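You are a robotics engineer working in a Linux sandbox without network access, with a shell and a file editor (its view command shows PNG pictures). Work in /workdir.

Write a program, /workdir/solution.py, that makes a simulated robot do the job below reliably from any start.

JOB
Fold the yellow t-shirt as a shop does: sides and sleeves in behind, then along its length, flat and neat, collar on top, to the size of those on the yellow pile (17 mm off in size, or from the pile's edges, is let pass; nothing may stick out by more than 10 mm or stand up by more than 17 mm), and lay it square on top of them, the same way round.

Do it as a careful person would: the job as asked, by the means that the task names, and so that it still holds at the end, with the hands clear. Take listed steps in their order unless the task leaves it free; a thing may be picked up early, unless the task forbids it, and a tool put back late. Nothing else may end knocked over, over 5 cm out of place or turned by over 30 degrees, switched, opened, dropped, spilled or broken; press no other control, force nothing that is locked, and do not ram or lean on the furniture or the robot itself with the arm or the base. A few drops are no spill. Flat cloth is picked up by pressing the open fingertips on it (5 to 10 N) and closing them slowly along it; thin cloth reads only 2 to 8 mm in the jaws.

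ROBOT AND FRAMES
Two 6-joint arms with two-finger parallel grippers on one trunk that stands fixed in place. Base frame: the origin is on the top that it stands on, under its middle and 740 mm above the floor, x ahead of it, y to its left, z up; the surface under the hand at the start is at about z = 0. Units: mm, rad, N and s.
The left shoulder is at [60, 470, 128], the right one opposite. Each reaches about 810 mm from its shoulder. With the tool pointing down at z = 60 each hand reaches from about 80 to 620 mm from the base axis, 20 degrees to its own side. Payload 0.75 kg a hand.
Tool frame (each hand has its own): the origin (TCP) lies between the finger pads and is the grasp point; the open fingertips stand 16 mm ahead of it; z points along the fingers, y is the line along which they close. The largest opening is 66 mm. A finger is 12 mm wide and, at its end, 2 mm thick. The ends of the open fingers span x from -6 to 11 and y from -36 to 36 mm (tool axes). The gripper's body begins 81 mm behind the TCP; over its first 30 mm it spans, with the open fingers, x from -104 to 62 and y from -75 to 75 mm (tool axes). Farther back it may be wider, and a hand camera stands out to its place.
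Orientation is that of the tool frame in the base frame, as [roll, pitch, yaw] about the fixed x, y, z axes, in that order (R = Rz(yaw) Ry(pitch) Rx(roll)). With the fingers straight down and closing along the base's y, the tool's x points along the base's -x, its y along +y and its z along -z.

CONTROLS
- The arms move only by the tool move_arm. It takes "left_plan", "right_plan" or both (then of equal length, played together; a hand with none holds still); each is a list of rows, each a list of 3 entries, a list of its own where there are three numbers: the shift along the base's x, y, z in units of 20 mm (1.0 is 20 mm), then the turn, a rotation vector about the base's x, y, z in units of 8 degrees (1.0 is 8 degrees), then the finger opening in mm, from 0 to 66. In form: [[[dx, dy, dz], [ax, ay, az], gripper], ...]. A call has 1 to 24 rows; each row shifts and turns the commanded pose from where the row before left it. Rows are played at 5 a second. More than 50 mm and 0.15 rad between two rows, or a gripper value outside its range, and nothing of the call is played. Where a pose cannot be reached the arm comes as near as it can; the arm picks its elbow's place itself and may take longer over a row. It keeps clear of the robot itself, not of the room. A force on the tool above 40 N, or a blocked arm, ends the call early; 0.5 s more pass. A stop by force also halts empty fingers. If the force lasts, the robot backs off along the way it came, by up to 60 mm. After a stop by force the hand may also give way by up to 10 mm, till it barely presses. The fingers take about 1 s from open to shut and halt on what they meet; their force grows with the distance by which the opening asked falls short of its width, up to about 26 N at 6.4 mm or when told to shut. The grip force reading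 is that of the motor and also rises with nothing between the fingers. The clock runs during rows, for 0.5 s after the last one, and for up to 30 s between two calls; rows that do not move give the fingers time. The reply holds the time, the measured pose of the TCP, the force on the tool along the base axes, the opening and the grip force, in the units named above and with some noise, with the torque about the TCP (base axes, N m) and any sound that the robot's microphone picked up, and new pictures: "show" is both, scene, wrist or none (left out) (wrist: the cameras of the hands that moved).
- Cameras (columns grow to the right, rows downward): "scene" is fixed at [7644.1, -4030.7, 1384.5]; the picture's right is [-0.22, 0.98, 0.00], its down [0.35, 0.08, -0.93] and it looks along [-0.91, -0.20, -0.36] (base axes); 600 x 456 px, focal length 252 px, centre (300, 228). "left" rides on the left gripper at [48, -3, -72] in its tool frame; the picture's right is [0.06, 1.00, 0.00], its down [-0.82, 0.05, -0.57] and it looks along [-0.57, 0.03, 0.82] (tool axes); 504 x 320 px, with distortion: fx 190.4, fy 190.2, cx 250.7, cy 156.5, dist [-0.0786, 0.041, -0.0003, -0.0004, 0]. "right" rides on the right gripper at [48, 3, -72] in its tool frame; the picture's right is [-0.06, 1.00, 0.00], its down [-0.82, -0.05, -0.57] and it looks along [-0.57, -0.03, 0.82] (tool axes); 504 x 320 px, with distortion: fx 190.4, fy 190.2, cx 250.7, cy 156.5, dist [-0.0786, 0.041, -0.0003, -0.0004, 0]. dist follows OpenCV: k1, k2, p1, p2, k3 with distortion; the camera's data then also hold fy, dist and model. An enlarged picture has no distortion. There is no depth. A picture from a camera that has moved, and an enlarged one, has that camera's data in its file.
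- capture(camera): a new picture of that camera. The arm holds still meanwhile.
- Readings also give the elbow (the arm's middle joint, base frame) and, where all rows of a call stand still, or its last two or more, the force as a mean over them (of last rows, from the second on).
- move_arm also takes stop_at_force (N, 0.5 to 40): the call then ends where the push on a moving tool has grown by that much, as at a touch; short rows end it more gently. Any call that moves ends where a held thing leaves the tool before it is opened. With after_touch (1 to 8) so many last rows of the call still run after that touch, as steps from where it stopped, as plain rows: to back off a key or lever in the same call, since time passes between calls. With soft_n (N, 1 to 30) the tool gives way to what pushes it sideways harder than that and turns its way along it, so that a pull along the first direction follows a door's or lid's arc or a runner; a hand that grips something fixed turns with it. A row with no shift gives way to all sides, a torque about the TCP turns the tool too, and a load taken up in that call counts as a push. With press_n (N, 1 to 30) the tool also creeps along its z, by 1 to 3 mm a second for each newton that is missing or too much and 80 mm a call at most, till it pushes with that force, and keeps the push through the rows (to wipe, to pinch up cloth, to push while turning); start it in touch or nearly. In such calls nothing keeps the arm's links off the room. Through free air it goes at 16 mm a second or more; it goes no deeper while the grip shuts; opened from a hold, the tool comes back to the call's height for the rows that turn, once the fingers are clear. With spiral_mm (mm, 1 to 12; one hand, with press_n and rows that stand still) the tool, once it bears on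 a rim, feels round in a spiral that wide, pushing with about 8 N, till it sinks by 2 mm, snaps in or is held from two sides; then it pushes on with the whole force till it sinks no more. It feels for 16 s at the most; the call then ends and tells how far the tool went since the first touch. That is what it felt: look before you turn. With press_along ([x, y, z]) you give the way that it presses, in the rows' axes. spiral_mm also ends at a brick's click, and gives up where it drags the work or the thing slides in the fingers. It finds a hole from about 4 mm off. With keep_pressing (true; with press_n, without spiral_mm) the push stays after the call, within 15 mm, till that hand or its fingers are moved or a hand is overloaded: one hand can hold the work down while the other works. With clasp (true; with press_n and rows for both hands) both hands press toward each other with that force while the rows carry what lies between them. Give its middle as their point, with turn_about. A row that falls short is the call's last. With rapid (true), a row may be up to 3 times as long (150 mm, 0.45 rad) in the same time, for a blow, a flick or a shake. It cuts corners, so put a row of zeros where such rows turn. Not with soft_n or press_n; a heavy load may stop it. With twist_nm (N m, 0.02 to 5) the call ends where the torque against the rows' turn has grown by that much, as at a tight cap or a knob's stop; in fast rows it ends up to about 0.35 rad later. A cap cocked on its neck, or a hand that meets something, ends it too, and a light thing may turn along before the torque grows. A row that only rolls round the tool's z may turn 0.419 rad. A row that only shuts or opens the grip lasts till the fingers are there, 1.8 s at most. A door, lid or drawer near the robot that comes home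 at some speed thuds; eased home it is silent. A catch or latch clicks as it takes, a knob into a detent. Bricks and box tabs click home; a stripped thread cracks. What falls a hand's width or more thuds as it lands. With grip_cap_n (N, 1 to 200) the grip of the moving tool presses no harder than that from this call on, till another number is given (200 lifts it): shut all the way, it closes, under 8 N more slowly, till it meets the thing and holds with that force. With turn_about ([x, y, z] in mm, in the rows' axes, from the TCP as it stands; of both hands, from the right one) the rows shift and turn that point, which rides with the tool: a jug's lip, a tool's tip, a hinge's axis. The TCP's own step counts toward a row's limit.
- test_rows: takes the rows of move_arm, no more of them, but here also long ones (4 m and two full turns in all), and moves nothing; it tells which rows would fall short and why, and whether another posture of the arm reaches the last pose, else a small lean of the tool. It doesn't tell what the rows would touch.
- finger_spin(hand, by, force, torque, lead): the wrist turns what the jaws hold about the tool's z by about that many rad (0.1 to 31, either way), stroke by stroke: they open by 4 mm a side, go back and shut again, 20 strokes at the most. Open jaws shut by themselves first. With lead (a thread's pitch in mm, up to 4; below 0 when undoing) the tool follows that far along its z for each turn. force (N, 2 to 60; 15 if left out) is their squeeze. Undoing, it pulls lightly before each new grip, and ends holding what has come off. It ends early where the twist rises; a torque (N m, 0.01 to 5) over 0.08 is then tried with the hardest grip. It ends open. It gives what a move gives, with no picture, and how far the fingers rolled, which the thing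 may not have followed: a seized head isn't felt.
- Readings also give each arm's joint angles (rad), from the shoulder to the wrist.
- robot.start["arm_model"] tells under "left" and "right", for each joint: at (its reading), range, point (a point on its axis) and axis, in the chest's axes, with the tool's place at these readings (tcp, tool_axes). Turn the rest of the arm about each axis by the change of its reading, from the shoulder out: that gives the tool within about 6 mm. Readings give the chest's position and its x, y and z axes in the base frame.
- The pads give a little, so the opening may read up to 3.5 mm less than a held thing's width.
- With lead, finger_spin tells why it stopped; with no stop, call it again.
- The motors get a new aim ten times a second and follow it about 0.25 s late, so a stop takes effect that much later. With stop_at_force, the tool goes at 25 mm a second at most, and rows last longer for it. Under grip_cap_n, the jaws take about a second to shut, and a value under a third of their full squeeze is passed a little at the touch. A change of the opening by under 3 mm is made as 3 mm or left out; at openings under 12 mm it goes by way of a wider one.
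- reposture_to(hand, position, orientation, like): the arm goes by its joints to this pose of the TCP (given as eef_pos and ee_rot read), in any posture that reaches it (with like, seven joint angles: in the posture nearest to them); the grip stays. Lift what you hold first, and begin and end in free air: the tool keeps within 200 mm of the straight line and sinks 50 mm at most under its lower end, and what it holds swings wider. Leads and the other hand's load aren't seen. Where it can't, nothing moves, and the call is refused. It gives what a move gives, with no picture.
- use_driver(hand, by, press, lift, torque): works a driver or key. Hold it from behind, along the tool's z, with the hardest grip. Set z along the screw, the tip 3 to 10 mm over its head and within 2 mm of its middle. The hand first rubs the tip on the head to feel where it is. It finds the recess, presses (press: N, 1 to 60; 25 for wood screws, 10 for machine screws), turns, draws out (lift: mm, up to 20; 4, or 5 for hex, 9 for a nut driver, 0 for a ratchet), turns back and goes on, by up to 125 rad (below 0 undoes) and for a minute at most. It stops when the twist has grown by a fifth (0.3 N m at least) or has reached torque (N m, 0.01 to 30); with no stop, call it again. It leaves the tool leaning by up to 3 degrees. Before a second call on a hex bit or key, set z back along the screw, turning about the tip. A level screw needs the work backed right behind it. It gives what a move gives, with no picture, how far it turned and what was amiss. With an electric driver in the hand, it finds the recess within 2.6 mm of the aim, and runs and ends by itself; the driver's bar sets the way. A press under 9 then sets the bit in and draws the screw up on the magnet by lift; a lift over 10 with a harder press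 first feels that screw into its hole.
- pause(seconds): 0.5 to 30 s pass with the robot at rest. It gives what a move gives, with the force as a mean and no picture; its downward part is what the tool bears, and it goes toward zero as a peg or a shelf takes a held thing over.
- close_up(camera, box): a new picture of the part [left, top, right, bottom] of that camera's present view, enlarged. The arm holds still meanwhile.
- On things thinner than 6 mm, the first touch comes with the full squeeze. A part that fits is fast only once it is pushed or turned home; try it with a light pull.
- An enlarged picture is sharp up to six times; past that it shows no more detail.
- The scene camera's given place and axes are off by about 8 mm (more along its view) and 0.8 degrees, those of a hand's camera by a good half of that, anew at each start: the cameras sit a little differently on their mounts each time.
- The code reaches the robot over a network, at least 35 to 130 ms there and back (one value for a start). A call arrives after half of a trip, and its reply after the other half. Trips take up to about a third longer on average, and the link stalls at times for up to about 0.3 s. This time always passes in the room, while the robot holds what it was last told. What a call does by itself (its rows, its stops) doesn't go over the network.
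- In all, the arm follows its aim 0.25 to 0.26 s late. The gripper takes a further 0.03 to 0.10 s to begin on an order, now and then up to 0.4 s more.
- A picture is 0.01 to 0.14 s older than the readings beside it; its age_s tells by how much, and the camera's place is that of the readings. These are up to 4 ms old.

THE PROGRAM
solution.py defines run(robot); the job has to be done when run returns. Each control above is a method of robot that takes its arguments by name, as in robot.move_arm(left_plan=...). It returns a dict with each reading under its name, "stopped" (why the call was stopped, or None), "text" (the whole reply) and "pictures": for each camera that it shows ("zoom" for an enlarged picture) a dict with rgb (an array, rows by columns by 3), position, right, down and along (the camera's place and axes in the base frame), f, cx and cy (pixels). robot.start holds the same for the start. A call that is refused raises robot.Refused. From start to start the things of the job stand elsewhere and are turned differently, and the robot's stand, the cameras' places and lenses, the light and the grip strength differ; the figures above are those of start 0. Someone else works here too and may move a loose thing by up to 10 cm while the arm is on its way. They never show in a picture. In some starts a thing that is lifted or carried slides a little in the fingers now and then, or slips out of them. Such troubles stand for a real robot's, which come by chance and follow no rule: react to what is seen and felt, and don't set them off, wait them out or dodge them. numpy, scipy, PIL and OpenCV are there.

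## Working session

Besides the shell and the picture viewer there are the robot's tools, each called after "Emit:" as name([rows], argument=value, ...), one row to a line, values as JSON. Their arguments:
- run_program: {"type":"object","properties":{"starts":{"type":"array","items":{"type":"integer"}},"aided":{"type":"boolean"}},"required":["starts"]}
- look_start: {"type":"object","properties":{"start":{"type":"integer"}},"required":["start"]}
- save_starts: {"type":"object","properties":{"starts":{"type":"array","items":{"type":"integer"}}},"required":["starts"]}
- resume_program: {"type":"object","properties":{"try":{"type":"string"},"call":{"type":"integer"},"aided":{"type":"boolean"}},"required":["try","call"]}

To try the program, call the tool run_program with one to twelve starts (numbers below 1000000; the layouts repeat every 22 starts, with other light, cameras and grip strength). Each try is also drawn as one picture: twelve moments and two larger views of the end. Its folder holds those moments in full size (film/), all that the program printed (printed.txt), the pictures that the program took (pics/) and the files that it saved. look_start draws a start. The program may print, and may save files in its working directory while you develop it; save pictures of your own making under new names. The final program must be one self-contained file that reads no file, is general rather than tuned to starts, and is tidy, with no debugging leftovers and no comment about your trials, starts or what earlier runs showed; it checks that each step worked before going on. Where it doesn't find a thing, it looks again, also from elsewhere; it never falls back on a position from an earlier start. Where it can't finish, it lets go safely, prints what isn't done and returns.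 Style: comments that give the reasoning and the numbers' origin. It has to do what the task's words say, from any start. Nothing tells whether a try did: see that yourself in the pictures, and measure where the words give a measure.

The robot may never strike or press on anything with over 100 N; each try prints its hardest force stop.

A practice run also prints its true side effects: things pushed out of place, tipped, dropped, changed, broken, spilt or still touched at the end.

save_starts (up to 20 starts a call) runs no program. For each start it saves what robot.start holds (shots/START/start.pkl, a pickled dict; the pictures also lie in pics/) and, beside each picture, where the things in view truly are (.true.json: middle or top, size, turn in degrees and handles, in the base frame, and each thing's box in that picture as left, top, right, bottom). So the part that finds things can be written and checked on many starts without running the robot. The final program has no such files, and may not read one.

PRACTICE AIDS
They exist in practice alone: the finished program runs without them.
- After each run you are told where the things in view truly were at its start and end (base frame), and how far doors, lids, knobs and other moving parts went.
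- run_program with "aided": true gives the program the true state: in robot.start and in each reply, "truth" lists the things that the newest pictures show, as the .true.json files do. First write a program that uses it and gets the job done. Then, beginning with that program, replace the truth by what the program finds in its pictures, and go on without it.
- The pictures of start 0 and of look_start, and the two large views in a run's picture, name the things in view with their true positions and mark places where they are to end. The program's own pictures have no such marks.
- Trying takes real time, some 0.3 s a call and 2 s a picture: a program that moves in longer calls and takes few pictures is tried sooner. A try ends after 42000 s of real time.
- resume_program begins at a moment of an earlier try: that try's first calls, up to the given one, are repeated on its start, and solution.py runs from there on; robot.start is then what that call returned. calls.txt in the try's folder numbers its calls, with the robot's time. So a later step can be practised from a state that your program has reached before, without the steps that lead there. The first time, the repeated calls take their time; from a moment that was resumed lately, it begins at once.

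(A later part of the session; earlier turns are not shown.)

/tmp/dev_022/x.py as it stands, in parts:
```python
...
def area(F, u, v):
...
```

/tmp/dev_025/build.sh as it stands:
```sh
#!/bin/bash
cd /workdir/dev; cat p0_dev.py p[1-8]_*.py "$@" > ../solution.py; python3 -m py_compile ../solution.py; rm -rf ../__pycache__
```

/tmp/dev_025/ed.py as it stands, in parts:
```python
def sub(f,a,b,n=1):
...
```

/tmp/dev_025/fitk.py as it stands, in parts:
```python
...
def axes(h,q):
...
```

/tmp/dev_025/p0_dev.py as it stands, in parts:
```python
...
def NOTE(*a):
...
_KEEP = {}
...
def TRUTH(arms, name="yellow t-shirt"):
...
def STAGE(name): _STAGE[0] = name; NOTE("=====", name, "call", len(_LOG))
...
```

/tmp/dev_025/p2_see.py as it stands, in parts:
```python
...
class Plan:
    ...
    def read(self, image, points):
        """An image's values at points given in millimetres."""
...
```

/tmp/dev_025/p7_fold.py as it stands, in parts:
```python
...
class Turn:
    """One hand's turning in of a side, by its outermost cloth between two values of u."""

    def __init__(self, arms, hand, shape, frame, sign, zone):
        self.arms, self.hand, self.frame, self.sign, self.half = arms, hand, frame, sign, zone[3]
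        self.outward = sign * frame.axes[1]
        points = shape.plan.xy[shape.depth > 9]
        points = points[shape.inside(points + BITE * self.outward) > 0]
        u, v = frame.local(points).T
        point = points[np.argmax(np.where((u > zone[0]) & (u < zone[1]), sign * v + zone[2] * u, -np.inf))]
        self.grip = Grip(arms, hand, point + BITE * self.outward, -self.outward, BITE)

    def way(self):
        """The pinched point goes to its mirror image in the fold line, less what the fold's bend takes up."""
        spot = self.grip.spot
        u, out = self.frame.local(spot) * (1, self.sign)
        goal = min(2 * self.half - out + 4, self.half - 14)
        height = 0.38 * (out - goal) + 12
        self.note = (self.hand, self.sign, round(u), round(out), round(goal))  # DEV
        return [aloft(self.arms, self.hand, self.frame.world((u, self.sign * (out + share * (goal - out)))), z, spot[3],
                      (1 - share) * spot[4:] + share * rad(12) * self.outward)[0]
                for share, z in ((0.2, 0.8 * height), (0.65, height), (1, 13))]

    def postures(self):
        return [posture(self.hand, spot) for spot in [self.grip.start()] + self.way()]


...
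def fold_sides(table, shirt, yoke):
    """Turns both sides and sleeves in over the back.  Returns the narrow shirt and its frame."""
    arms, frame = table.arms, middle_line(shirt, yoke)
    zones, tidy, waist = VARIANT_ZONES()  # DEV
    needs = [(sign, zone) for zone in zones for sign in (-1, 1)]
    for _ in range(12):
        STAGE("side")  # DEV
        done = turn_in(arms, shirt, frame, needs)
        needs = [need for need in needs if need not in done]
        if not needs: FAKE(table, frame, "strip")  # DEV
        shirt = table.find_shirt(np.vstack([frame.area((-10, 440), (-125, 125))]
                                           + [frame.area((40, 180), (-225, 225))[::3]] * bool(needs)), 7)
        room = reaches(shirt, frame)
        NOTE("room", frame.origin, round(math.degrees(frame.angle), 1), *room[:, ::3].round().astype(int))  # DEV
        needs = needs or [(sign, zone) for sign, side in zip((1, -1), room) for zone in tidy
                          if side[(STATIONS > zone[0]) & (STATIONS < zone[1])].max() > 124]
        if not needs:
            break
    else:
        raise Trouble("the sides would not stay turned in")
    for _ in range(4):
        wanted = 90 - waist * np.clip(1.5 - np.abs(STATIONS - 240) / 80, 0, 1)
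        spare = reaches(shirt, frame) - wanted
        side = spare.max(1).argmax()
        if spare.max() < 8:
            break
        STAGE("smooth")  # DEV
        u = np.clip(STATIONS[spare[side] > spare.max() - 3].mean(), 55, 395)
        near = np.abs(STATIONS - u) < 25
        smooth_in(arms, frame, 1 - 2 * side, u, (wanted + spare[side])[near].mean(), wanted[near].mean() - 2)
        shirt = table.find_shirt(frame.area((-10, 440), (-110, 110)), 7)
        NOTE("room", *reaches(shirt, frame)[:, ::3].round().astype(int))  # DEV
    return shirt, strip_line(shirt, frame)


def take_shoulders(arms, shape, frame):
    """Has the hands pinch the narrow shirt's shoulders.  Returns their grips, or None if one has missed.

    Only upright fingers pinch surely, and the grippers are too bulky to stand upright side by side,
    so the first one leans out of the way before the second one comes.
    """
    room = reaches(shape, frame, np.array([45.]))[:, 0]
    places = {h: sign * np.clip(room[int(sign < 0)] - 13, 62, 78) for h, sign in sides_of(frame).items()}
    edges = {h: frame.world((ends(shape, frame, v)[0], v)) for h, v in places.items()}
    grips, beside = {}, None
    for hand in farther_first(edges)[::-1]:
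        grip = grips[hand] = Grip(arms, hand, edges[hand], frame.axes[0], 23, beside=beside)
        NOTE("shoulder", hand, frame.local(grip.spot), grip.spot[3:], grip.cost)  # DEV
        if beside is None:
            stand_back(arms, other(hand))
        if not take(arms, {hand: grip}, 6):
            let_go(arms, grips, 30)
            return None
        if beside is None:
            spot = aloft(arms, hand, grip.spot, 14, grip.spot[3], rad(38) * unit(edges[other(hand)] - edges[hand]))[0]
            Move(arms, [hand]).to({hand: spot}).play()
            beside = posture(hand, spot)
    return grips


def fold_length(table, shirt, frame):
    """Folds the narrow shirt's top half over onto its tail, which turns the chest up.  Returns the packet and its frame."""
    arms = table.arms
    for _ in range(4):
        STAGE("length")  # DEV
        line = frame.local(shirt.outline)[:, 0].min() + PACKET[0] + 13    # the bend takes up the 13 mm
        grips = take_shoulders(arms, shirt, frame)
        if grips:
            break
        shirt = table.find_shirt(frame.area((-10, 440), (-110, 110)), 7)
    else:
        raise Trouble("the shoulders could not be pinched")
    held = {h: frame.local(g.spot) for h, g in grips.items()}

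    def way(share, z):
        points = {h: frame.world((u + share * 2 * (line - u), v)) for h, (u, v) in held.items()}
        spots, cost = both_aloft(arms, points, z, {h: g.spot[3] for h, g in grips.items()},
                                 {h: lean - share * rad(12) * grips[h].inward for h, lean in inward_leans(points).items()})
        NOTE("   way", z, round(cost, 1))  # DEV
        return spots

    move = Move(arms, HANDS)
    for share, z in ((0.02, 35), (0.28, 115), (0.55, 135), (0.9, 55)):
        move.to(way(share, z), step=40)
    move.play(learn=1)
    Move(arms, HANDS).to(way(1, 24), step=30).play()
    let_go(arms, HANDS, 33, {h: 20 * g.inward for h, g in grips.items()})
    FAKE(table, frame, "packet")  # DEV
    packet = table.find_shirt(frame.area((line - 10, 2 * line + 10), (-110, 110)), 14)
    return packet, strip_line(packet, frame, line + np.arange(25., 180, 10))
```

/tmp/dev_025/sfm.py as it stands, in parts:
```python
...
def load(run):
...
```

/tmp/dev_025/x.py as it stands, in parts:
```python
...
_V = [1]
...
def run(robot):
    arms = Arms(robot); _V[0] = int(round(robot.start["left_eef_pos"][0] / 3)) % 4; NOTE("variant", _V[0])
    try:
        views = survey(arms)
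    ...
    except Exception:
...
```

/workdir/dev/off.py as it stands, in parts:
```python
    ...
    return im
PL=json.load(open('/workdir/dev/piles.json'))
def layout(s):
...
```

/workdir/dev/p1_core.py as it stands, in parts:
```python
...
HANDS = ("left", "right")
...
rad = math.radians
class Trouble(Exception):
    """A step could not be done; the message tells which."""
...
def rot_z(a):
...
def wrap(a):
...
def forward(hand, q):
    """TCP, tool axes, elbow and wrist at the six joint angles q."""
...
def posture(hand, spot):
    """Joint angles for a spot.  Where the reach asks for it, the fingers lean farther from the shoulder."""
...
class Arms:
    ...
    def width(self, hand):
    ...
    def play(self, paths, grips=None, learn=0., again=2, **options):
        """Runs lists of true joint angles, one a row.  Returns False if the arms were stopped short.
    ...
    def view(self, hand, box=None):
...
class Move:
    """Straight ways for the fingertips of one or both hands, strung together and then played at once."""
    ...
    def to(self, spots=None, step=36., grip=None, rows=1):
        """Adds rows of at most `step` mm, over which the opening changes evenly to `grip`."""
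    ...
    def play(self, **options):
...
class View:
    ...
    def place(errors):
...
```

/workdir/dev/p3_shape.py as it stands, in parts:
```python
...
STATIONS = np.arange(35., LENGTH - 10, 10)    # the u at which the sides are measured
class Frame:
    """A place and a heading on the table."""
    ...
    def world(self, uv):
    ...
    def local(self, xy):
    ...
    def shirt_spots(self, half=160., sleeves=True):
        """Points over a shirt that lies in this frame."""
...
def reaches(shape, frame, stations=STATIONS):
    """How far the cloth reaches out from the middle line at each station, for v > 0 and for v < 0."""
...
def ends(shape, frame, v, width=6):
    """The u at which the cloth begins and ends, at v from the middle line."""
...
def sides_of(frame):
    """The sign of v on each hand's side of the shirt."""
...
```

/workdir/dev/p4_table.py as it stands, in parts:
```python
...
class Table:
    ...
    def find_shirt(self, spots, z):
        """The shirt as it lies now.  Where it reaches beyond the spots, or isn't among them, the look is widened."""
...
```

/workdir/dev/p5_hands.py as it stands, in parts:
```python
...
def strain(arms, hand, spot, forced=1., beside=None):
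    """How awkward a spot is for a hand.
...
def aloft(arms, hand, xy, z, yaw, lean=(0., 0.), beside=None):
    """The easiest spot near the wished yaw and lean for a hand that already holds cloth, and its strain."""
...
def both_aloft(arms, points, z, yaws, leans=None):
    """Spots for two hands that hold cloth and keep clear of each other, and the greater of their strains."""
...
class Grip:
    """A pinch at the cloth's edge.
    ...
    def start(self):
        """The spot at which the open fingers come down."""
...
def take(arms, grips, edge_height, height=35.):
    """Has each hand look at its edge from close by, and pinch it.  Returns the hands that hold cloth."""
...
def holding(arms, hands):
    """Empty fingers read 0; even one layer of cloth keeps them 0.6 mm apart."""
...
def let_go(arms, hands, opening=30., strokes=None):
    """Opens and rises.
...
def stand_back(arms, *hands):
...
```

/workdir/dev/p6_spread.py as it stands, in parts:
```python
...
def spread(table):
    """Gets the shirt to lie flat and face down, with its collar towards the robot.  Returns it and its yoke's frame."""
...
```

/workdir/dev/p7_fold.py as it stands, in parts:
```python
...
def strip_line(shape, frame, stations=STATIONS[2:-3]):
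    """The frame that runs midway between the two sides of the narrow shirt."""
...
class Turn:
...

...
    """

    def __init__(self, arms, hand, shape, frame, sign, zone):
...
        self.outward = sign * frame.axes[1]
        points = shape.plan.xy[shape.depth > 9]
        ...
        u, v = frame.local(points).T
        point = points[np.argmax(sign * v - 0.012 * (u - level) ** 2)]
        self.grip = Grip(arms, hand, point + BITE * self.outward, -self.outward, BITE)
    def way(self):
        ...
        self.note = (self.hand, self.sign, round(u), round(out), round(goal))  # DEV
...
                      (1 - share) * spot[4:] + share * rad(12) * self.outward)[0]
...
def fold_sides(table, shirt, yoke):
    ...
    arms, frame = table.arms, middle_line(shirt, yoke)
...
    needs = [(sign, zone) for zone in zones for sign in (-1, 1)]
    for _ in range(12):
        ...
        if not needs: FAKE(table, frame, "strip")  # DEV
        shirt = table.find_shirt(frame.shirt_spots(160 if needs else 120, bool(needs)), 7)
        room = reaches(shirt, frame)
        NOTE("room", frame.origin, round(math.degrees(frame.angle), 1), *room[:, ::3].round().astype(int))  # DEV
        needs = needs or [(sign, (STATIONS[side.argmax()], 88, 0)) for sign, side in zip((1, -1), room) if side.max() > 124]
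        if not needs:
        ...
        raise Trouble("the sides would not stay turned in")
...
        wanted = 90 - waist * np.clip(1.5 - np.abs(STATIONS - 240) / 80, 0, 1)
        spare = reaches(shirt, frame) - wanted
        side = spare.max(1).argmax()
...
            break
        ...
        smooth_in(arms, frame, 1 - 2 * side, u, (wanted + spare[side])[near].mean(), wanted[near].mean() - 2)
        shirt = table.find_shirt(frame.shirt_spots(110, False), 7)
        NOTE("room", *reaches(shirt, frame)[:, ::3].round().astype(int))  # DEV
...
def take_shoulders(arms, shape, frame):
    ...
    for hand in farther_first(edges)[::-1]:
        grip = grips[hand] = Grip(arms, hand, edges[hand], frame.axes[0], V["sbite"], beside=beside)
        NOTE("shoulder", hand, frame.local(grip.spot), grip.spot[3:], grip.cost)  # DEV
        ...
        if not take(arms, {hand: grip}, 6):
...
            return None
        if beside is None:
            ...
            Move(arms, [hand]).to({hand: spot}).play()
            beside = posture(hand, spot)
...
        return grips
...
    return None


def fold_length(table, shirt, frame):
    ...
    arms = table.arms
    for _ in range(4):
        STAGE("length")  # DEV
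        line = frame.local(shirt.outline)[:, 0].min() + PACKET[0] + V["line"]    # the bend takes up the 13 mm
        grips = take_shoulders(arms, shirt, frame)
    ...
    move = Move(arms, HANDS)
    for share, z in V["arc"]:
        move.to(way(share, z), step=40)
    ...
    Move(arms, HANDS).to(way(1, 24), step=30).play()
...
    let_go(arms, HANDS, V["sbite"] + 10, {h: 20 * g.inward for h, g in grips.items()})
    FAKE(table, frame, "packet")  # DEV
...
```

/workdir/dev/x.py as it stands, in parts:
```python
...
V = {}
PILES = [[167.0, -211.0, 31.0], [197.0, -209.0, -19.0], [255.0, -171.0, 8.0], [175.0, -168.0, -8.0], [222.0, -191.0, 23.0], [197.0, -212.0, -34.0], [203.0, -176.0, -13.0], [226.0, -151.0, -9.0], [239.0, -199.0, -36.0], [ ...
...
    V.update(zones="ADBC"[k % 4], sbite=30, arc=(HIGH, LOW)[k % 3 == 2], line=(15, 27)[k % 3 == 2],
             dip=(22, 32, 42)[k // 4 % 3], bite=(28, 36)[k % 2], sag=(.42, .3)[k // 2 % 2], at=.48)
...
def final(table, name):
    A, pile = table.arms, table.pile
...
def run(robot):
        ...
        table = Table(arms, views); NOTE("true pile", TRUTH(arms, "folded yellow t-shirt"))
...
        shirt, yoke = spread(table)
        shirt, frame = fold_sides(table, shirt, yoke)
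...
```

View /tmp/b.png

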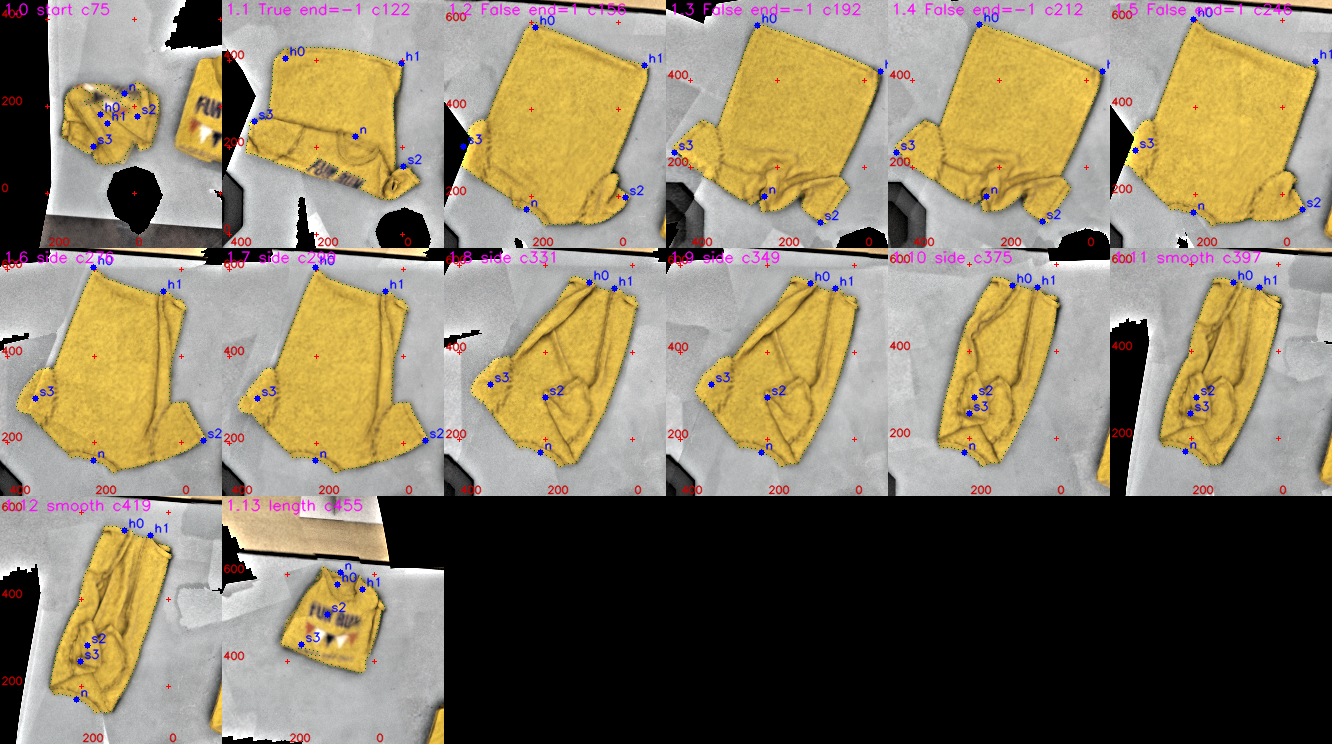

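```bash
cd /workdir/dev; cat > /tmp/e1.py <<'EOF'
import sys; sys.path.insert(0,'/workdir/dev')
from ed import sub
f='p7_fold.py'
sub(f,'''    """One hand's turning in of a side, by its outermost cloth between two values of u."""

    def __init__(self, arms, hand, shape, frame, sign, zone):
        self.arms, self.hand, self.frame, self.sign, self.half = arms, hand, frame, sign, zone[3]
''','''    """One hand's turning in of a side by its outermost cloth.

    A zone is the u near which that is sought, the fold's distance from the middle line, and the shift along u
    that keeps the flap's edge taut.
    """

    def __init__(self, arms, hand, shape, frame, sign, zone):
        self.arms, self.hand, self.frame, self.sign = arms, hand, frame, sign
        level, self.half, self.pull = zone
''')
sub(f,'''np.where((u > zone[0]) & (u < zone[1]), sign * v + zone[2] * u, -np.inf))]''','''sign * v - 0.012 * (u - level) ** 2)]''')
sub(f,'''        return [aloft(self.arms, self.hand, self.frame.world((u, self.sign * (out + share * (goal - out)))), z, spot[3],''',
'''        pull = self.pull if self.pull < 100 else np.clip(self.pull - u, 0, 45)
        return [aloft(self.arms, self.hand, self.frame.world((u + share * pull, self.sign * (out + share * (goal - out)))), z, spot[3],''')
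sub(f,'''    zones, tidy, waist = VARIANT_ZONES()  # DEV
''','''    zones, waist = VARIANT_ZONES(ends(shirt, frame, 0, 60)[1]), 4  # DEV
''')
sub(f,'''table.find_shirt(np.vstack([frame.area((-10, 440), (-125, 125))]
                                           + [frame.area((40, 180), (-225, 225))[::3]] * bool(needs)), 7)''','''table.find_shirt(frame.shirt_spots(160 if needs else 120, bool(needs)), 7)''')
sub(f,'''[(sign, zone) for sign, side in zip((1, -1), room) for zone in tidy
                          if side[(STATIONS > zone[0]) & (STATIONS < zone[1])].max() > 124]''','''[(sign, (STATIONS[side.argmax()], 88, 0)) for sign, side in zip((1, -1), room) if side.max() > 124]''')
sub(f,'''    for _ in range(4):
        wanted''','''    for _ in range(6):
        wanted''')
sub(f,'''        if spare.max() < 8:''','''        if spare.max() < 7:''')
sub(f,'''table.find_shirt(frame.area((-10, 440), (-110, 110)), 7)''','''table.find_shirt(frame.shirt_spots(110, False), 7)''',0)
sub(f,'''frame.axes[0], 23, beside=beside)''','''frame.axes[0], V["sbite"], beside=beside)''')
sub(f,'''            beside = posture(hand, spot)
    return grips
''','''            beside = posture(hand, spot)
    points = {h: g.spot[:2] for h, g in grips.items()}
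    yaws = {h: g.spot[3] for h, g in grips.items()}
    Move(arms, HANDS).to(both_aloft(arms, points, 35, yaws)[0]).play()
    if holding(arms, HANDS):
        return grips
    Move(arms, HANDS).to(both_aloft(arms, points, 12, yaws)[0]).play()
    let_go(arms, HANDS, 36, {h: -16 * g.inward for h, g in grips.items()})
    return None
''')
sub(f,'''            let_go(arms, grips, 30)
''','''            let_go(arms, grips, 36, {h: -16 * g.inward for h, g in grips.items()})
''')
sub(f,'''PACKET[0] + 13    # the bend takes up the 13 mm''','''PACKET[0] + V["line"]    # the bend takes up the 13 mm''')
sub(f,'''((0.02, 35), (0.28, 115), (0.55, 135), (0.9, 55))''','''V["arc"]''')
sub(f,'''    let_go(arms, HANDS, 33, {h: 20''','''    NOTE("held at end", [arms.width(h) for h in HANDS], held)  # DEV
    let_go(arms, HANDS, V["sbite"] + 10, {h: 20''')
EOF
python3 /tmp/e1.py
cat > p8_stack.py <<'EOF'


# ---------------------------------------------------------------------------
# Laying the folded shirt on the pile.
# ---------------------------------------------------------------------------
class Trough:
    """The packet, held by the middle of its two sides.

    With the hands near each other it sags into a trough, which is stiff along its length, so its ends don't hang down.
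    The outer fingers dip well below the inner ones, so that they get under all the layers.
    """

    def __init__(self, arms, packet, frame):
        self.arms = arms
        fold, collar = np.percentile(frame.local(packet.points)[:, 0], [0.1, 99.9])
        self.place = Frame(frame.world(((fold + collar) / 2, 0)), frame.angle)
        u = (V["at"] - 0.5) * (collar - fold)
        room = reaches(packet, self.place, np.array([u]))[:, 0]
        self.grips = {h: Grip(arms, h, self.place.world((u, sign * room[int(sign < 0)])), -sign * frame.axes[1], V["bite"],
                              slack=rad(15), dip=rad(V["dip"])) for h, sign in sides_of(frame).items()}
        NOTE("packet", frame.origin, frame.angle, fold, collar, collar - fold, reaches(packet, frame, np.arange(fold + 10, collar - 20, 20)).sum(0).round())  # DEV
        NOTE("carry", {h: (self.place.local(g.spot), g.spot[3:], g.cost) for h, g in self.grips.items()})  # DEV

    def spots(self, place, z, sag):
        """The hands' spots for the packet's being over a place, flat (sag 0) or as a trough (1), and their strain."""
        turn = wrap(place.angle - self.place.angle)
        points, leans = {}, {}
        for hand, grip in self.grips.items():
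            points[hand] = place.world(self.place.local(grip.spot) * (1, 1 - V["sag"] * sag))
            leans[hand] = rot_z(turn)[:2, :2] @ (grip.spot[4:] + sag * rad(30 - V["dip"]) * grip.inward)
        return both_aloft(self.arms, points, z, {h: g.spot[3] + turn for h, g in self.grips.items()}, leans)

    def go(self, steps, size, **options):
        move = Move(self.arms, HANDS)
        for step in steps:
            spots, cost = self.spots(*step)
            NOTE("   way", np.array(step[1:]), round(cost, 1), {h: (s[3:], forward(h, posture(h, s))[1][:, 2]) for h, s in spots.items()})  # DEV
            move.to(spots, size)
        done = move.play(**options) and holding(self.arms, HANDS)
        _KEEP.setdefault("hang", []).extend([self.arms.view("right"), self.arms.view("left")]); t = TRUTH(self.arms); NOTE("hang", t and (t["own_corners"], t["corners"], t["neck"], t["centre"]), [self.arms.width(h) for h in HANDS])  # DEV
        return done


def stack(table, packet, frame):
    """Carries the packet over and sets it down on the pile."""
    arms, pile = table.arms, table.pile
    for _ in range(3):
        STAGE("stack")  # DEV
        trough = Trough(arms, packet, frame)
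        here = trough.place
        take(arms, trough.grips, 12, 45)
        if holding(arms, HANDS) and trough.go([(here, 22, .25), (here, 48, 1)], 14):
            break
        trough.go([(here, 10, 0)], 14)
        let_go(arms, HANDS, 42, {h: -16 * g.inward for h, g in trough.grips.items()})
        packet = table.find_shirt(here.area((-125, 125), (-110, 110)), 14)
        frame = strip_line(packet, here, np.arange(-85., 70, 10))
    else:
        raise Trouble("the folded shirt could not be picked up")
    high = pile.top + 125
    between = Frame((here.origin + pile.origin) / 2, here.angle + wrap(pile.angle - here.angle) / 2)
    trough.go([(here, high, 1)], 22)
    trough.go([(between, high, 1), (pile, high, 1), (pile, pile.top + 90, 1)], 28, learn=1)
    trough.go([(pile, pile.top + 55, 1), (pile, pile.top + 30, .25), (pile, pile.top + 9, -.06)], 12)
    let_go(arms, HANDS, 42, {h: 16 * sign * pile.axes[1] for h, sign in sides_of(pile).items()})
    stand_back(arms, *HANDS)
EOF
python3 - <<'EOF'
s=open('/workdir/dev/x.py').read()
i=s.index('def final')
head='''def VARIANT_ZONES(hem_u):
    hem = (432, 87, 0)
    return dict(A=[hem, (150, 88, -25)], D=[hem, (150, 88, -40)], B=[(150, 88, -10), (432, 87, hem_u - 12)], C=[(150, 88, -25), hem])[V["zones"]]
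V = {}
PILES = %s
HIGH, LOW = ((.17, 135), (.5, 178), (.83, 125), (.97, 55)), ((0.28, 115), (0.55, 135), (0.9, 55))
def PICK(pile):
    n = int(np.argmin([np.linalg.norm(pile.origin - p[:2]) + 150 * abs(wrap(pile.angle - rad(p[2]))) for p in PILES]))
    k = ORDER.index(n) if n in ORDER else n
    V.update(zones="ADBC"[k %% 4], sbite=30, arc=(HIGH, LOW)[k %% 3 == 2], line=(15, 27)[k %% 3 == 2],
             dip=(22, 32, 42)[k // 4 %% 3], bite=(28, 36)[k %% 2], sag=(.42, .3)[k // 2 %% 2], at=.48)
    NOTE("layout", n, "variant", V)
ORDER = [0, 1, 2, 3, 4, 5, 6, 7, 8, 9, 11, 13]
''' % [v[:3] for v in __import__('json').load(open('/workdir/dev/piles.json')).values()]
s=head+s[i:]
s=s.replace('''; _V[0] = int(round(robot.start["left_eef_pos"][0] / 3)) % 4; NOTE("variant", _V[0])''','')
s=s.replace('''        shirt, yoke = spread(table)''','''        PICK(table.pile)
        shirt, yoke = spread(table)''')
open('/workdir/dev/x.py','w').write(s)
EOF
./build.sh x.py; time ./dryall.sh 0 1 2 3 4 5 6 7 8 9 11 13
```

```text
--- 0 sim time 290 cpu 27  FAKE: 
--- 1 sim time 288 cpu 27  FAKE: 
--- 2 sim time 297 cpu 29  FAKE: 
    hang 72 TIGHT arms 150 pole 11 intrusion 59 joints 0.20
--- 3 sim time 278 cpu 28  FAKE: 
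--- 4 sim time 220 cpu 23  FAKE: 
    hang 72 TIGHT arms 137 pole 14 intrusion 60 joints 0.16
--- 5 sim time 213 cpu 22  FAKE: 
--- 6 sim time 220 cpu 23  FAKE: 
--- 7 sim time 299 cpu 28  FAKE: 
--- 8 sim time 224 cpu 22  FAKE: 
--- 9 sim time 285 cpu 25  FAKE: 
    stack 359 TIGHT arms 115 pole 13 intrusion 37 joints 0.23
--- 11 sim time 277 cpu 23  FAKE:  2 pole right 345;
    length 289 TIGHT arms 43 pole 4 intrusion 0 joints 0.50
    stack 323 TIGHT arms 93 pole -4 intrusion 0 joints 0.35
--- 13 sim time 207 cpu 18  FAKE: 
    stack 230 TIGHT arms 128 pole 21 intrusion 30 joints 0.16
real	2m33.247s
user	4m42.946s
sys	0m16.079s
```

```bash
cd /workdir/dev; grep -n -A12 "===== hang heap=True" /tmp/dry/2/log.txt | cut -c1-260 | head -30; grep -A40 "===== stack" /tmp/dry/11/log.txt | grep -v "^hang\|^#" | cut -c1-300 | head -24
```

```text
34:===== hang heap=True end=-1 call 72
35-#73 t=44.2 wall=14 rapid |l n=5 [ 12.9 277.5  95.2] e=[-0. -0. -1.] w=66.0 Fz=0
36-#74 t=46.8 wall=14 rapid |l n=10 [ 12.  274.7 100.6] e=[-1. -3.  5.] w=66.0 Fz=0 |r n=10 [188.4 134.8  86.6] e=[ 1. -0. -4.] w=66.0 Fz=0
37-#75 t=48.4 wall=14  |l n=5 [ 21.6 246.5  52.3] e=[ 2.  2. -7.] w=30.0 Fz=0 |r n=5 [203.9 181.4  64.2] e=[1. 2. 5.] w=30.0 Fz=0
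38-#78 t=51.2 wall=14  |l n=11 [ 18.8 247.2   8.5] e=[-2. -1.  5.] w=4 Fz=0 |r n=11 [203.1 177.6  20. ] e=[ 1.  2. 22.] w=4 Fz=0
39-pinched {'right': ([203.1, 177.6, 20.0], 4, 1.0), 'left': ([18.8, 247.2, 8.5], 4, 1.0)}
40-#79 t=52.2 wall=14 rapid |l n=2 [ 18.7 242.7  54.4] e=[-2. -5.  9.] w=4 Fz=0 |r n=2 [202.2 178.1  72.9] e=[ 0.  2. 28.] w=4 Fz=0
41-#80 t=55.8 wall=14 rapid |l n=15 [401.  256.2 381.2] e=[-5.  2. 11.] w=4 Fz=0 |r n=15 [340.5  30.3 382.1] e=[-3. -9. 12.] w=4 Fz=0
42-#81 t=56.6 wall=14  |l n=1 [408.3 262.1 369.7] e=[ 1.  1. -0.] w=4 Fz=0 |r n=1 [345.8  39.4 355.9] e=[  4.   7. -14.] w=4 Fz=0
43-#82 t=57.4 wall=14  |l n=1 [409.3 267.  369.8] e=[ 0. -0. -0.] w=4 Fz=0 |r n=1 [339.3  25.2 367.9] e=[-1. -1. -2.] w=4 Fz=0
44-#83 t=58.2 wall=14  |l n=1 [411.1 273.1 369.7] e=[ 0. -0. -0.] w=4 Fz=0 |r n=1 [337.6  19.2 375.3] e=[-1. -1.  5.] w=4 Fz=0
45-#84 t=59.0 wall=14  |l n=1 [418.6 276.9 363.4] e=[ 6. -3. -7.] w=4 Fz=0 |r n=1 [335.8  13.  375. ] e=[-1. -1.  5.] w=4 Fz=0
46-#85 t=59.8 wall=14  |l n=1 [413.4 286.1 375.2] e=[-1.  0.  5.] w=4 Fz=0 |r n=1 [334.    6.8 374.6] e=[-1. -1.  5.] w=4 Fz=0
===== stack call 323
packet [140.89 147.26] -0.2892811747744734 249.03327341975108 476.76583950117464 227.73256608142356 [182. 181. 182. 182. 183. 184. 184. 185. 195. 195.]
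carry {'left': (array([-4.55, 65.09]), array([-0.29, -0.21, -0.7 ]), np.float64(0.08127522250832521)), 'right': (array([ -4.55, -62.95]), array([-0.2 ,  0.15,  0.72]), np.float64(0.3027887626291344))}
  edge left -8.0 74
  edge right -14.0 74
pinched {'left': ([507.6, 116.7, -4.6], 4, -3.9), 'right': ([458.7, -32.3, -10.6], 4, 3.6)}
  slid left [2.3  1.16]
  slid right [-3.59 -3.06]
   way [22.    0.25] 0.0 {'right': (array([-0.2 ,  0.13,  0.67]), array([ 0.12,  0.62, -0.78])), 'left': (array([-0.29, -0.19, -0.65]), array([-0.18, -0.6 , -0.78]))}
   way [48  1] 0.0 {'right': (array([-0.2 ,  0.09,  0.52]), array([ 0.08,  0.49, -0.87])), 'left': (array([-0.29, -0.15, -0.5 ]), array([-0.14, -0.48, -0.87]))}
   way [187.1   1. ] 0.0 {'right': (array([-0.2 ,  0.09,  0.52]), array([ 0.08,  0.49, -0.87])), 'left': (array([-0.29, -0.15, -0.5 ]), array([-0.11, -0.5 , -0.86]))}
   way [187.1   1. ] 0.0 {'left': (array([-0.25, -0.13, -0.51]), array([-0.12, -0.48, -0.87])), 'right': (array([-0.16,  0.07,  0.52]), array([ 0.06,  0.5 , -0.87]))}
   way [187.1   1. ] 0.0 {'left': (array([-0.21, -0.11, -0.51]), array([-0.05, -0.74, -0.67])), 'right': (array([-0.12,  0.05,  0.52]), array([ 0.04,  0.5 , -0.87]))}
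   way [152.1   1. ] 0.0 {'left': (array([-0.21, -0.11, -0.51]), array([-0.06, -0.7 , -0.72])), 'right': (array([-0.12,  0.05,  0.52]), array([ 0.04,  0.5 , -0.87]))}
   way [117.1   1. ] 0.1 {'left': (array([-0.21, -0.11, -0.51]), array([-0.07, -0.65, -0.75])), 'right': (array([-0.12, -0.08,  0.45]), array([-0.07,  0.44, -0.9 ]))}
   way [92.1   0.25] 1.0 {'left': (array([-0.21, -0.14, -0.67]), array([-0.13, -0.62, -0.78])), 'right': (array([-0.12, -0.38,  0.41]), array([-0.36,  0.39, -0.85]))}
   way [71.1  -0.06] 2.5 {'left': (array([-0.21, -0.15, -0.73]), array([-0.14, -0.66, -0.73])), 'right': (array([-0.12, -0.3 ,  0.06]), array([-0.3 ,  0.06, -0.95]))}
TIGHT arms 93 pole -4 intrusion 0 joints 0.35
final top 68.0 local [[-160.0, 512.0], [-236.0, 442.0], [-88.0, 295.0], [2.0, 377.0]] own [[-134.0, 423.0], [-134.0, 397.0], [-71.0, 365.0], [-194.0, 378.0]] neck [-59.62 425.85]
```

Emit:
run_program(starts=[220,221,222,223,224,225,226,227,228,229,231,233], aided=true)

```text
start 220: the program ran to its end; ended at 407 s after 480 calls; force stops 0; side effects: none; picture: runs/029_start220/film.png
truly, at the start (base frame, mm): yellow t-shirt middle [137.0, 153.0, 24.0], its own corners (two of the hem, then the upper outer ends) [[125.0, 181.0, 1.0], [117.0, 157.0, 1.0], [169.0, 108.0, 1.0], [55.0, 154.0, 7.0]], the middle of its top edge [197.0, 163.0, 10.0], 23% lying open; tape roll middle [491.0, -406.0, 24.0], turned -88.0 degrees; forme leaflet middle [521.0, -697.0, 133.0], turned 2.0 degrees; folded yellow t-shirt middle [167.0, -211.0, 52.0], turned -59.0 degrees; card box middle [720.0, -378.0, 18.0], turned 100.0 degrees; folded yellow t-shirt middle [166.0, -216.0, 31.0], turned -58.0 degrees; folded yellow t-shirt middle [174.0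, -218.0, 10.0], turned -60.0 degrees
truly, at the end (base frame, mm): yellow t-shirt middle [171.0, -208.0, 80.0], its own corners (two of the hem, then the upper outer ends) [[269.0, -174.0, 73.0], [216.0, -228.0, 78.0], [225.0, -198.0, 78.0], [118.0, -138.0, 71.0]], the middle of its top edge [226.0, -171.0, 72.0], 25% lying open; folded yellow t-shirt middle [167.0, -212.0, 52.0], turned -59.0 degrees; folded yellow t-shirt middle [165.0, -217.0, 31.0], turned -58.0 degrees; folded yellow t-shirt middle [174.0, -218.0, 10.0], turned -60.0 degrees

start 221: the simulator could not run this start; take another

start 222: the program ran to its end; ended at 440 s after 420 calls; force stops 0; side effects: none; picture: runs/029_start222/film.png
truly, at the start (base frame, mm): yellow t-shirt middle [111.0, 208.0, 24.0], its own corners (two of the hem, then the upper outer ends) [[93.0, 232.0, 1.0], [91.0, 207.0, 1.0], [152.0, 172.0, 1.0], [31.0, 190.0, 7.0]], the middle of its top edge [167.0, 232.0, 10.0], 23% lying open; folded yellow t-shirt middle [255.0, -171.0, 52.0], turned -82.0 degrees; folded yellow t-shirt middle [255.0, -176.0, 31.0], turned -81.0 degrees; folded yellow t-shirt middle [262.0, -182.0, 10.0], turned -84.0 degrees; tape roll middle [543.0, -297.0, 24.0], turned -76.0 degrees
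truly, at the end (base frame, mm): yellow t-shirt middle [254.0, -154.0, 80.0], its own corners (two of the hem, then the upper outer ends) [[356.0, -73.0, 40.0], [296.0, -228.0, 72.0], [254.0, -204.0, 82.0], [280.0, -73.0, 46.0]], the middle of its top edge [310.0, -140.0, 69.0], 24% lying open; folded yellow t-shirt middle [255.0, -171.0, 52.0], turned -82.0 degrees; folded yellow t-shirt middle [255.0, -176.0, 31.0], turned -81.0 degrees; folded yellow t-shirt middle [262.0, -182.0, 10.0], turned -84.0 degrees

start 223: the simulator could not run this start; take another

start 224: the program ran to its end; ended at 556 s after 548 calls; force stops 0; side effects: none; picture: runs/029_start224/film.png
truly, at the start (base frame, mm): yellow t-shirt middle [45.0, 149.0, 24.0], its own corners (two of the hem, then the upper outer ends) [[23.0, 170.0, 1.0], [25.0, 145.0, 1.0], [90.0, 119.0, 1.0], [-32.0, 120.0, 7.0]], the middle of its top edge [97.0, 181.0, 10.0], 23% lying open; tape roll middle [534.0, -348.0, 24.0], turned -77.0 degrees; forme leaflet middle [617.0, -627.0, 133.0], turned 13.0 degrees; folded yellow t-shirt middle [222.0, -191.0, 52.0], turned -67.0 degrees; folded yellow t-shirt middle [221.0, -186.0, 31.0], turned -66.0 degrees; folded yellow t-shirt middle [229.0, -189.0, 10.0], turned -69.0 degrees; wood type e block middle [466.0, -864.0, 12.0], turned 13.0 degrees; card box middle [754.0, -278.0, 18.0], turned 111.0 degrees
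truly, at the end (base frame, mm): yellow t-shirt middle [213.0, -194.0, 77.0], its own corners (two of the hem, then the upper outer ends) [[263.0, -143.0, 73.0], [258.0, -201.0, 74.0], [268.0, -258.0, 83.0], [161.0, -136.0, 79.0]], the middle of its top edge [318.0, -154.0, 64.0], 27% lying open; folded yellow t-shirt middle [222.0, -191.0, 52.0], turned -67.0 degrees; folded yellow t-shirt middle [221.0, -186.0, 31.0], turned -66.0 degrees; folded yellow t-shirt middle [229.0, -189.0, 10.0], turned -69.0 degrees

start 225: the program ran to its end; ended at 384 s after 423 calls; force stops 0; side effects: none; picture: runs/029_start225/film.png
truly, at the start (base frame, mm): yellow t-shirt middle [175.0, 26.0, 24.0], its own corners (two of the hem, then the upper outer ends) [[165.0, 55.0, 1.0], [155.0, 32.0, 1.0], [201.0, -22.0, 1.0], [93.0, 37.0, 7.0]], the middle of its top edge [235.0, 29.0, 10.0], 23% lying open; folded yellow t-shirt middle [197.0, -212.0, 52.0], turned -124.0 degrees; folded yellow t-shirt middle [194.0, -207.0, 31.0], turned -123.0 degrees; folded yellow t-shirt middle [196.0, -216.0, 10.0], turned -126.0 degrees
truly, at the end (base frame, mm): yellow t-shirt middle [181.0, -214.0, 77.0], its own corners (two of the hem, then the upper outer ends) [[259.0, -221.0, 77.0], [196.0, -273.0, 76.0], [179.0, -276.0, 98.0], [218.0, -196.0, 72.0]], the middle of its top edge [254.0, -283.0, 68.0], 27% lying open; folded yellow t-shirt middle [197.0, -212.0, 52.0], turned -124.0 degrees; folded yellow t-shirt middle [194.0, -207.0, 31.0], turned -123.0 degrees; folded yellow t-shirt middle [196.0, -216.0, 10.0], turned -126.0 degrees

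start 226: the program ran to its end; ended at 373 s after 493 calls; force stops 0; side effects: none; picture: runs/029_start226/film.png
truly, at the start (base frame, mm): yellow t-shirt middle [170.0, 146.0, 24.0], its own corners (two of the hem, then the upper outer ends) [[171.0, 177.0, 1.0], [154.0, 159.0, 1.0], [179.0, 92.0, 1.0], [97.0, 184.0, 7.0]], the middle of its top edge [228.0, 130.0, 10.0], 23% lying open; tape roll middle [328.0, -565.0, 24.0], turned -104.0 degrees; card box middle [556.0, -602.0, 18.0], turned 84.0 degrees; forme leaflet middle [277.0, -853.0, 133.0], turned -14.0 degrees
truly, at the end (base frame, mm): yellow t-shirt middle [272.0, -126.0, 55.0], its own corners (two of the hem, then the upper outer ends) [[375.0, -28.0, 10.0], [400.0, -98.0, 17.0], [274.0, -180.0, 77.0], [215.0, -54.0, 52.0]], the middle of its top edge [306.0, -211.0, 64.0], 31% lying open; folded yellow t-shirt middle [203.0, -176.0, 52.0], turned -103.0 degrees; folded yellow t-shirt middle [205.0, -175.0, 31.0], turned -102.0 degrees; folded yellow t-shirt middle [206.0, -183.0, 10.0], turned -105.0 degrees

start 227: the program ran to its end; ended at 573 s after 671 calls; force stops 0; side effects: none; picture: runs/029_start227/film.png
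truly, at the start (base frame, mm): tape roll middle [468.0, -520.0, 24.0], turned -97.0 degrees; card box middle [699.0, -528.0, 18.0], turned 91.0 degrees; forme leaflet middle [452.0, -811.0, 133.0], turned -7.0 degrees; folded yellow t-shirt middle [230.0, -160.0, 10.0], turned -101.0 degrees
truly, at the end (base frame, mm): yellow t-shirt middle [308.0, -77.0, 42.0], its own corners (two of the hem, then the upper outer ends) [[222.0, -38.0, 51.0], [389.0, -99.0, 23.0], [199.0, -247.0, 75.0], [329.0, -15.0, 79.0]], the middle of its top edge [379.0, -167.0, 2.0], 31% lying open; folded yellow t-shirt middle [220.0, -159.0, 52.0], turned -103.0 degrees

start 228: the simulator could not run this start; take another

start 229: the program ran to its end; ended at 459 s after 434 calls; force stops 0; side effects: none; picture: runs/029_start229/film.png
truly, at the start (base frame, mm): yellow t-shirt middle [161.0, 97.0, 24.0], its own corners (two of the hem, then the upper outer ends) [[140.0, 119.0, 1.0], [141.0, 93.0, 1.0], [206.0, 66.0, 1.0], [83.0, 70.0, 7.0]], the middle of its top edge [214.0, 127.0, 10.0], 23% lying open; tape roll middle [545.0, -455.0, 24.0], turned -84.0 degrees; forme leaflet middle [595.0, -743.0, 133.0], turned 6.0 degrees; folded yellow t-shirt middle [125.0, -231.0, 52.0], turned -97.0 degrees; card box middle [772.0, -411.0, 18.0], turned 104.0 degrees
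truly, at the end (base frame, mm): yellow t-shirt middle [128.0, -219.0, 78.0], its own corners (two of the hem, then the upper outer ends) [[261.0, -156.0, 10.0], [167.0, -260.0, 71.0], [156.0, -278.0, 80.0], [143.0, -174.0, 69.0]], the middle of its top edge [209.0, -225.0, 69.0], 26% lying open; folded yellow t-shirt middle [125.0, -231.0, 52.0], turned -97.0 degrees; folded yellow t-shirt middle [124.0, -237.0, 31.0], turned -95.0 degrees; folded yellow t-shirt middle [129.0, -242.0, 10.0], turned -98.0 degrees

start 231: the program ran to its end; ended at 436 s after 469 calls; force stops 0; side effects: none; picture: runs/029_start231/film.png
truly, at the start (base frame, mm): yellow t-shirt middle [139.0, 141.0, 24.0], its own corners (two of the hem, then the upper outer ends) [[124.0, 168.0, 1.0], [118.0, 143.0, 1.0], [173.0, 99.0, 1.0], [56.0, 137.0, 7.0]], the middle of its top edge [197.0, 156.0, 10.0], 23% lying open; tape roll middle [547.0, -458.0, 24.0], turned -84.0 degrees; forme leaflet middle [596.0, -746.0, 133.0], turned 6.0 degrees; card box middle [774.0, -415.0, 18.0], turned 104.0 degrees
truly, at the end (base frame, mm): yellow t-shirt middle [161.0, -267.0, 79.0], its own corners (two of the hem, then the upper outer ends) [[222.0, -222.0, 80.0], [211.0, -342.0, 71.0], [186.0, -254.0, 92.0], [196.0, -210.0, 81.0]], the middle of its top edge [258.0, -283.0, 64.0], 25% lying open; folded yellow t-shirt middle [165.0, -272.0, 52.0], turned -102.0 degrees; folded yellow t-shirt middle [162.0, -274.0, 31.0], turned -101.0 degrees; folded yellow t-shirt middle [167.0, -279.0, 10.0], turned -104.0 degrees

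start 233: the program ran to its end; ended at 375 s after 456 calls; force stops 0; side effects: none; picture: runs/029_start233/film.png
truly, at the start (base frame, mm): tape roll middle [531.0, -497.0, 24.0], turned -90.0 degrees; folded yellow t-shirt middle [229.0, -265.0, 52.0], turned -118.0 degrees; folded yellow t-shirt middle [225.0, -260.0, 31.0], turned -117.0 degrees; folded yellow t-shirt middle [228.0, -268.0, 10.0], turned -120.0 degrees; forme leaflet middle [552.0, -788.0, 133.0], turned 0.0 degrees; card box middle [761.0, -476.0, 18.0], turned 98.0 degrees
truly, at the end (base frame, mm): yellow t-shirt middle [222.0, -261.0, 77.0], its own corners (two of the hem, then the upper outer ends) [[353.0, -200.0, 24.0], [232.0, -305.0, 78.0], [234.0, -320.0, 82.0], [271.0, -225.0, 75.0]], the middle of its top edge [299.0, -307.0, 70.0], 30% lying open; folded yellow t-shirt middle [229.0, -265.0, 52.0], turned -118.0 degrees; folded yellow t-shirt middle [225.0, -260.0, 31.0], turned -117.0 degrees; folded yellow t-shirt middle [228.0, -268.0, 10.0], turned -120.0 degrees
```

```bash
cd /workdir/dev; for s in 220 222 224 225 226 227 229 231 233; do echo "## $s $(grep -o "variant.*" ../runs/029_start$s/log.txt | sed "s/'arc': (.*)), //" | tr -d "'")"; grep "=====\|TROUBLE\|CRASH" ../runs/029_start$s/log.txt | awk '{printf "%s ", $2 ($2=="hang"? $4:"")}'; echo; grep "^#" ../runs/029_start$s/log.txt | tail -1 | cut -c1-30; done; python3 t41.py 029 220,222,224,225,226,227,229,231,233 5
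```

```text
## 220 variant {zones: A, sbite: 30, line: 15, dip: 22, bite: 28, sag: 0.42, at: 0.48}
hangend=-1 hangend=1 side side side smooth smooth smooth smooth smooth smooth length stack 
#477 t=405.3 wall=3736 rapid |
## 222 variant {zones: B, sbite: 30, line: 27, dip: 22, bite: 28, sag: 0.3, at: 0.48}
hangend=-1 hangend=1 hangend=-1 hangend=1 side side side smooth length stack 
#417 t=438.3 wall=3883 rapid |
## 224 variant {zones: A, sbite: 30, line: 15, dip: 32, bite: 28, sag: 0.42, at: 0.48}
hangend=-1 hangend=1 hangend=-1 hangend=1 side side side smooth smooth smooth smooth smooth smooth length stack 
#545 t=555.1 wall=4113 rapid |
## 225 variant {zones: D, sbite: 30, line: 27, dip: 32, bite: 36, sag: 0.42, at: 0.48}
hangend=-1 hangend=1 side side side side smooth smooth smooth length stack 
#420 t=383.1 wall=3747 rapid |
## 226 variant {zones: B, sbite: 30, line: 15, dip: 32, bite: 28, sag: 0.3, at: 0.48}
hangend=-1 hangend=1 side side side smooth smooth smooth smooth smooth smooth length stack 
#490 t=372.2 wall=3620 rapid |
## 227 variant {zones: C, sbite: 30, line: 15, dip: 32, bite: 36, sag: 0.3, at: 0.48}
hangend=-1 hangend=1 hangend=1 hangend=-1 hangend=1 side side side smooth smooth smooth smooth smooth smooth length stack 
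#667 t=571.3 wall=4102 rapid |
## 229 variant {zones: D, sbite: 30, line: 15, dip: 42, bite: 36, sag: 0.42, at: 0.48}
hangend=-1 hangend=1 side side side smooth smooth smooth smooth smooth length stack 
#431 t=458.0 wall=3653 rapid |
## 231 variant {zones: B, sbite: 30, line: 15, dip: 42, bite: 28, sag: 0.3, at: 0.48}
hangend=-1 hangend=1 hangend=1 side side side smooth smooth smooth smooth smooth smooth length stack 
#466 t=435.0 wall=3869 rapid |
## 233 variant {zones: C, sbite: 30, line: 27, dip: 42, bite: 36, sag: 0.3, at: 0.48}
hangend=-1 hangend=1 side side side smooth smooth smooth smooth smooth smooth length stack 
#453 t=373.9 wall=3730 rapid |
```

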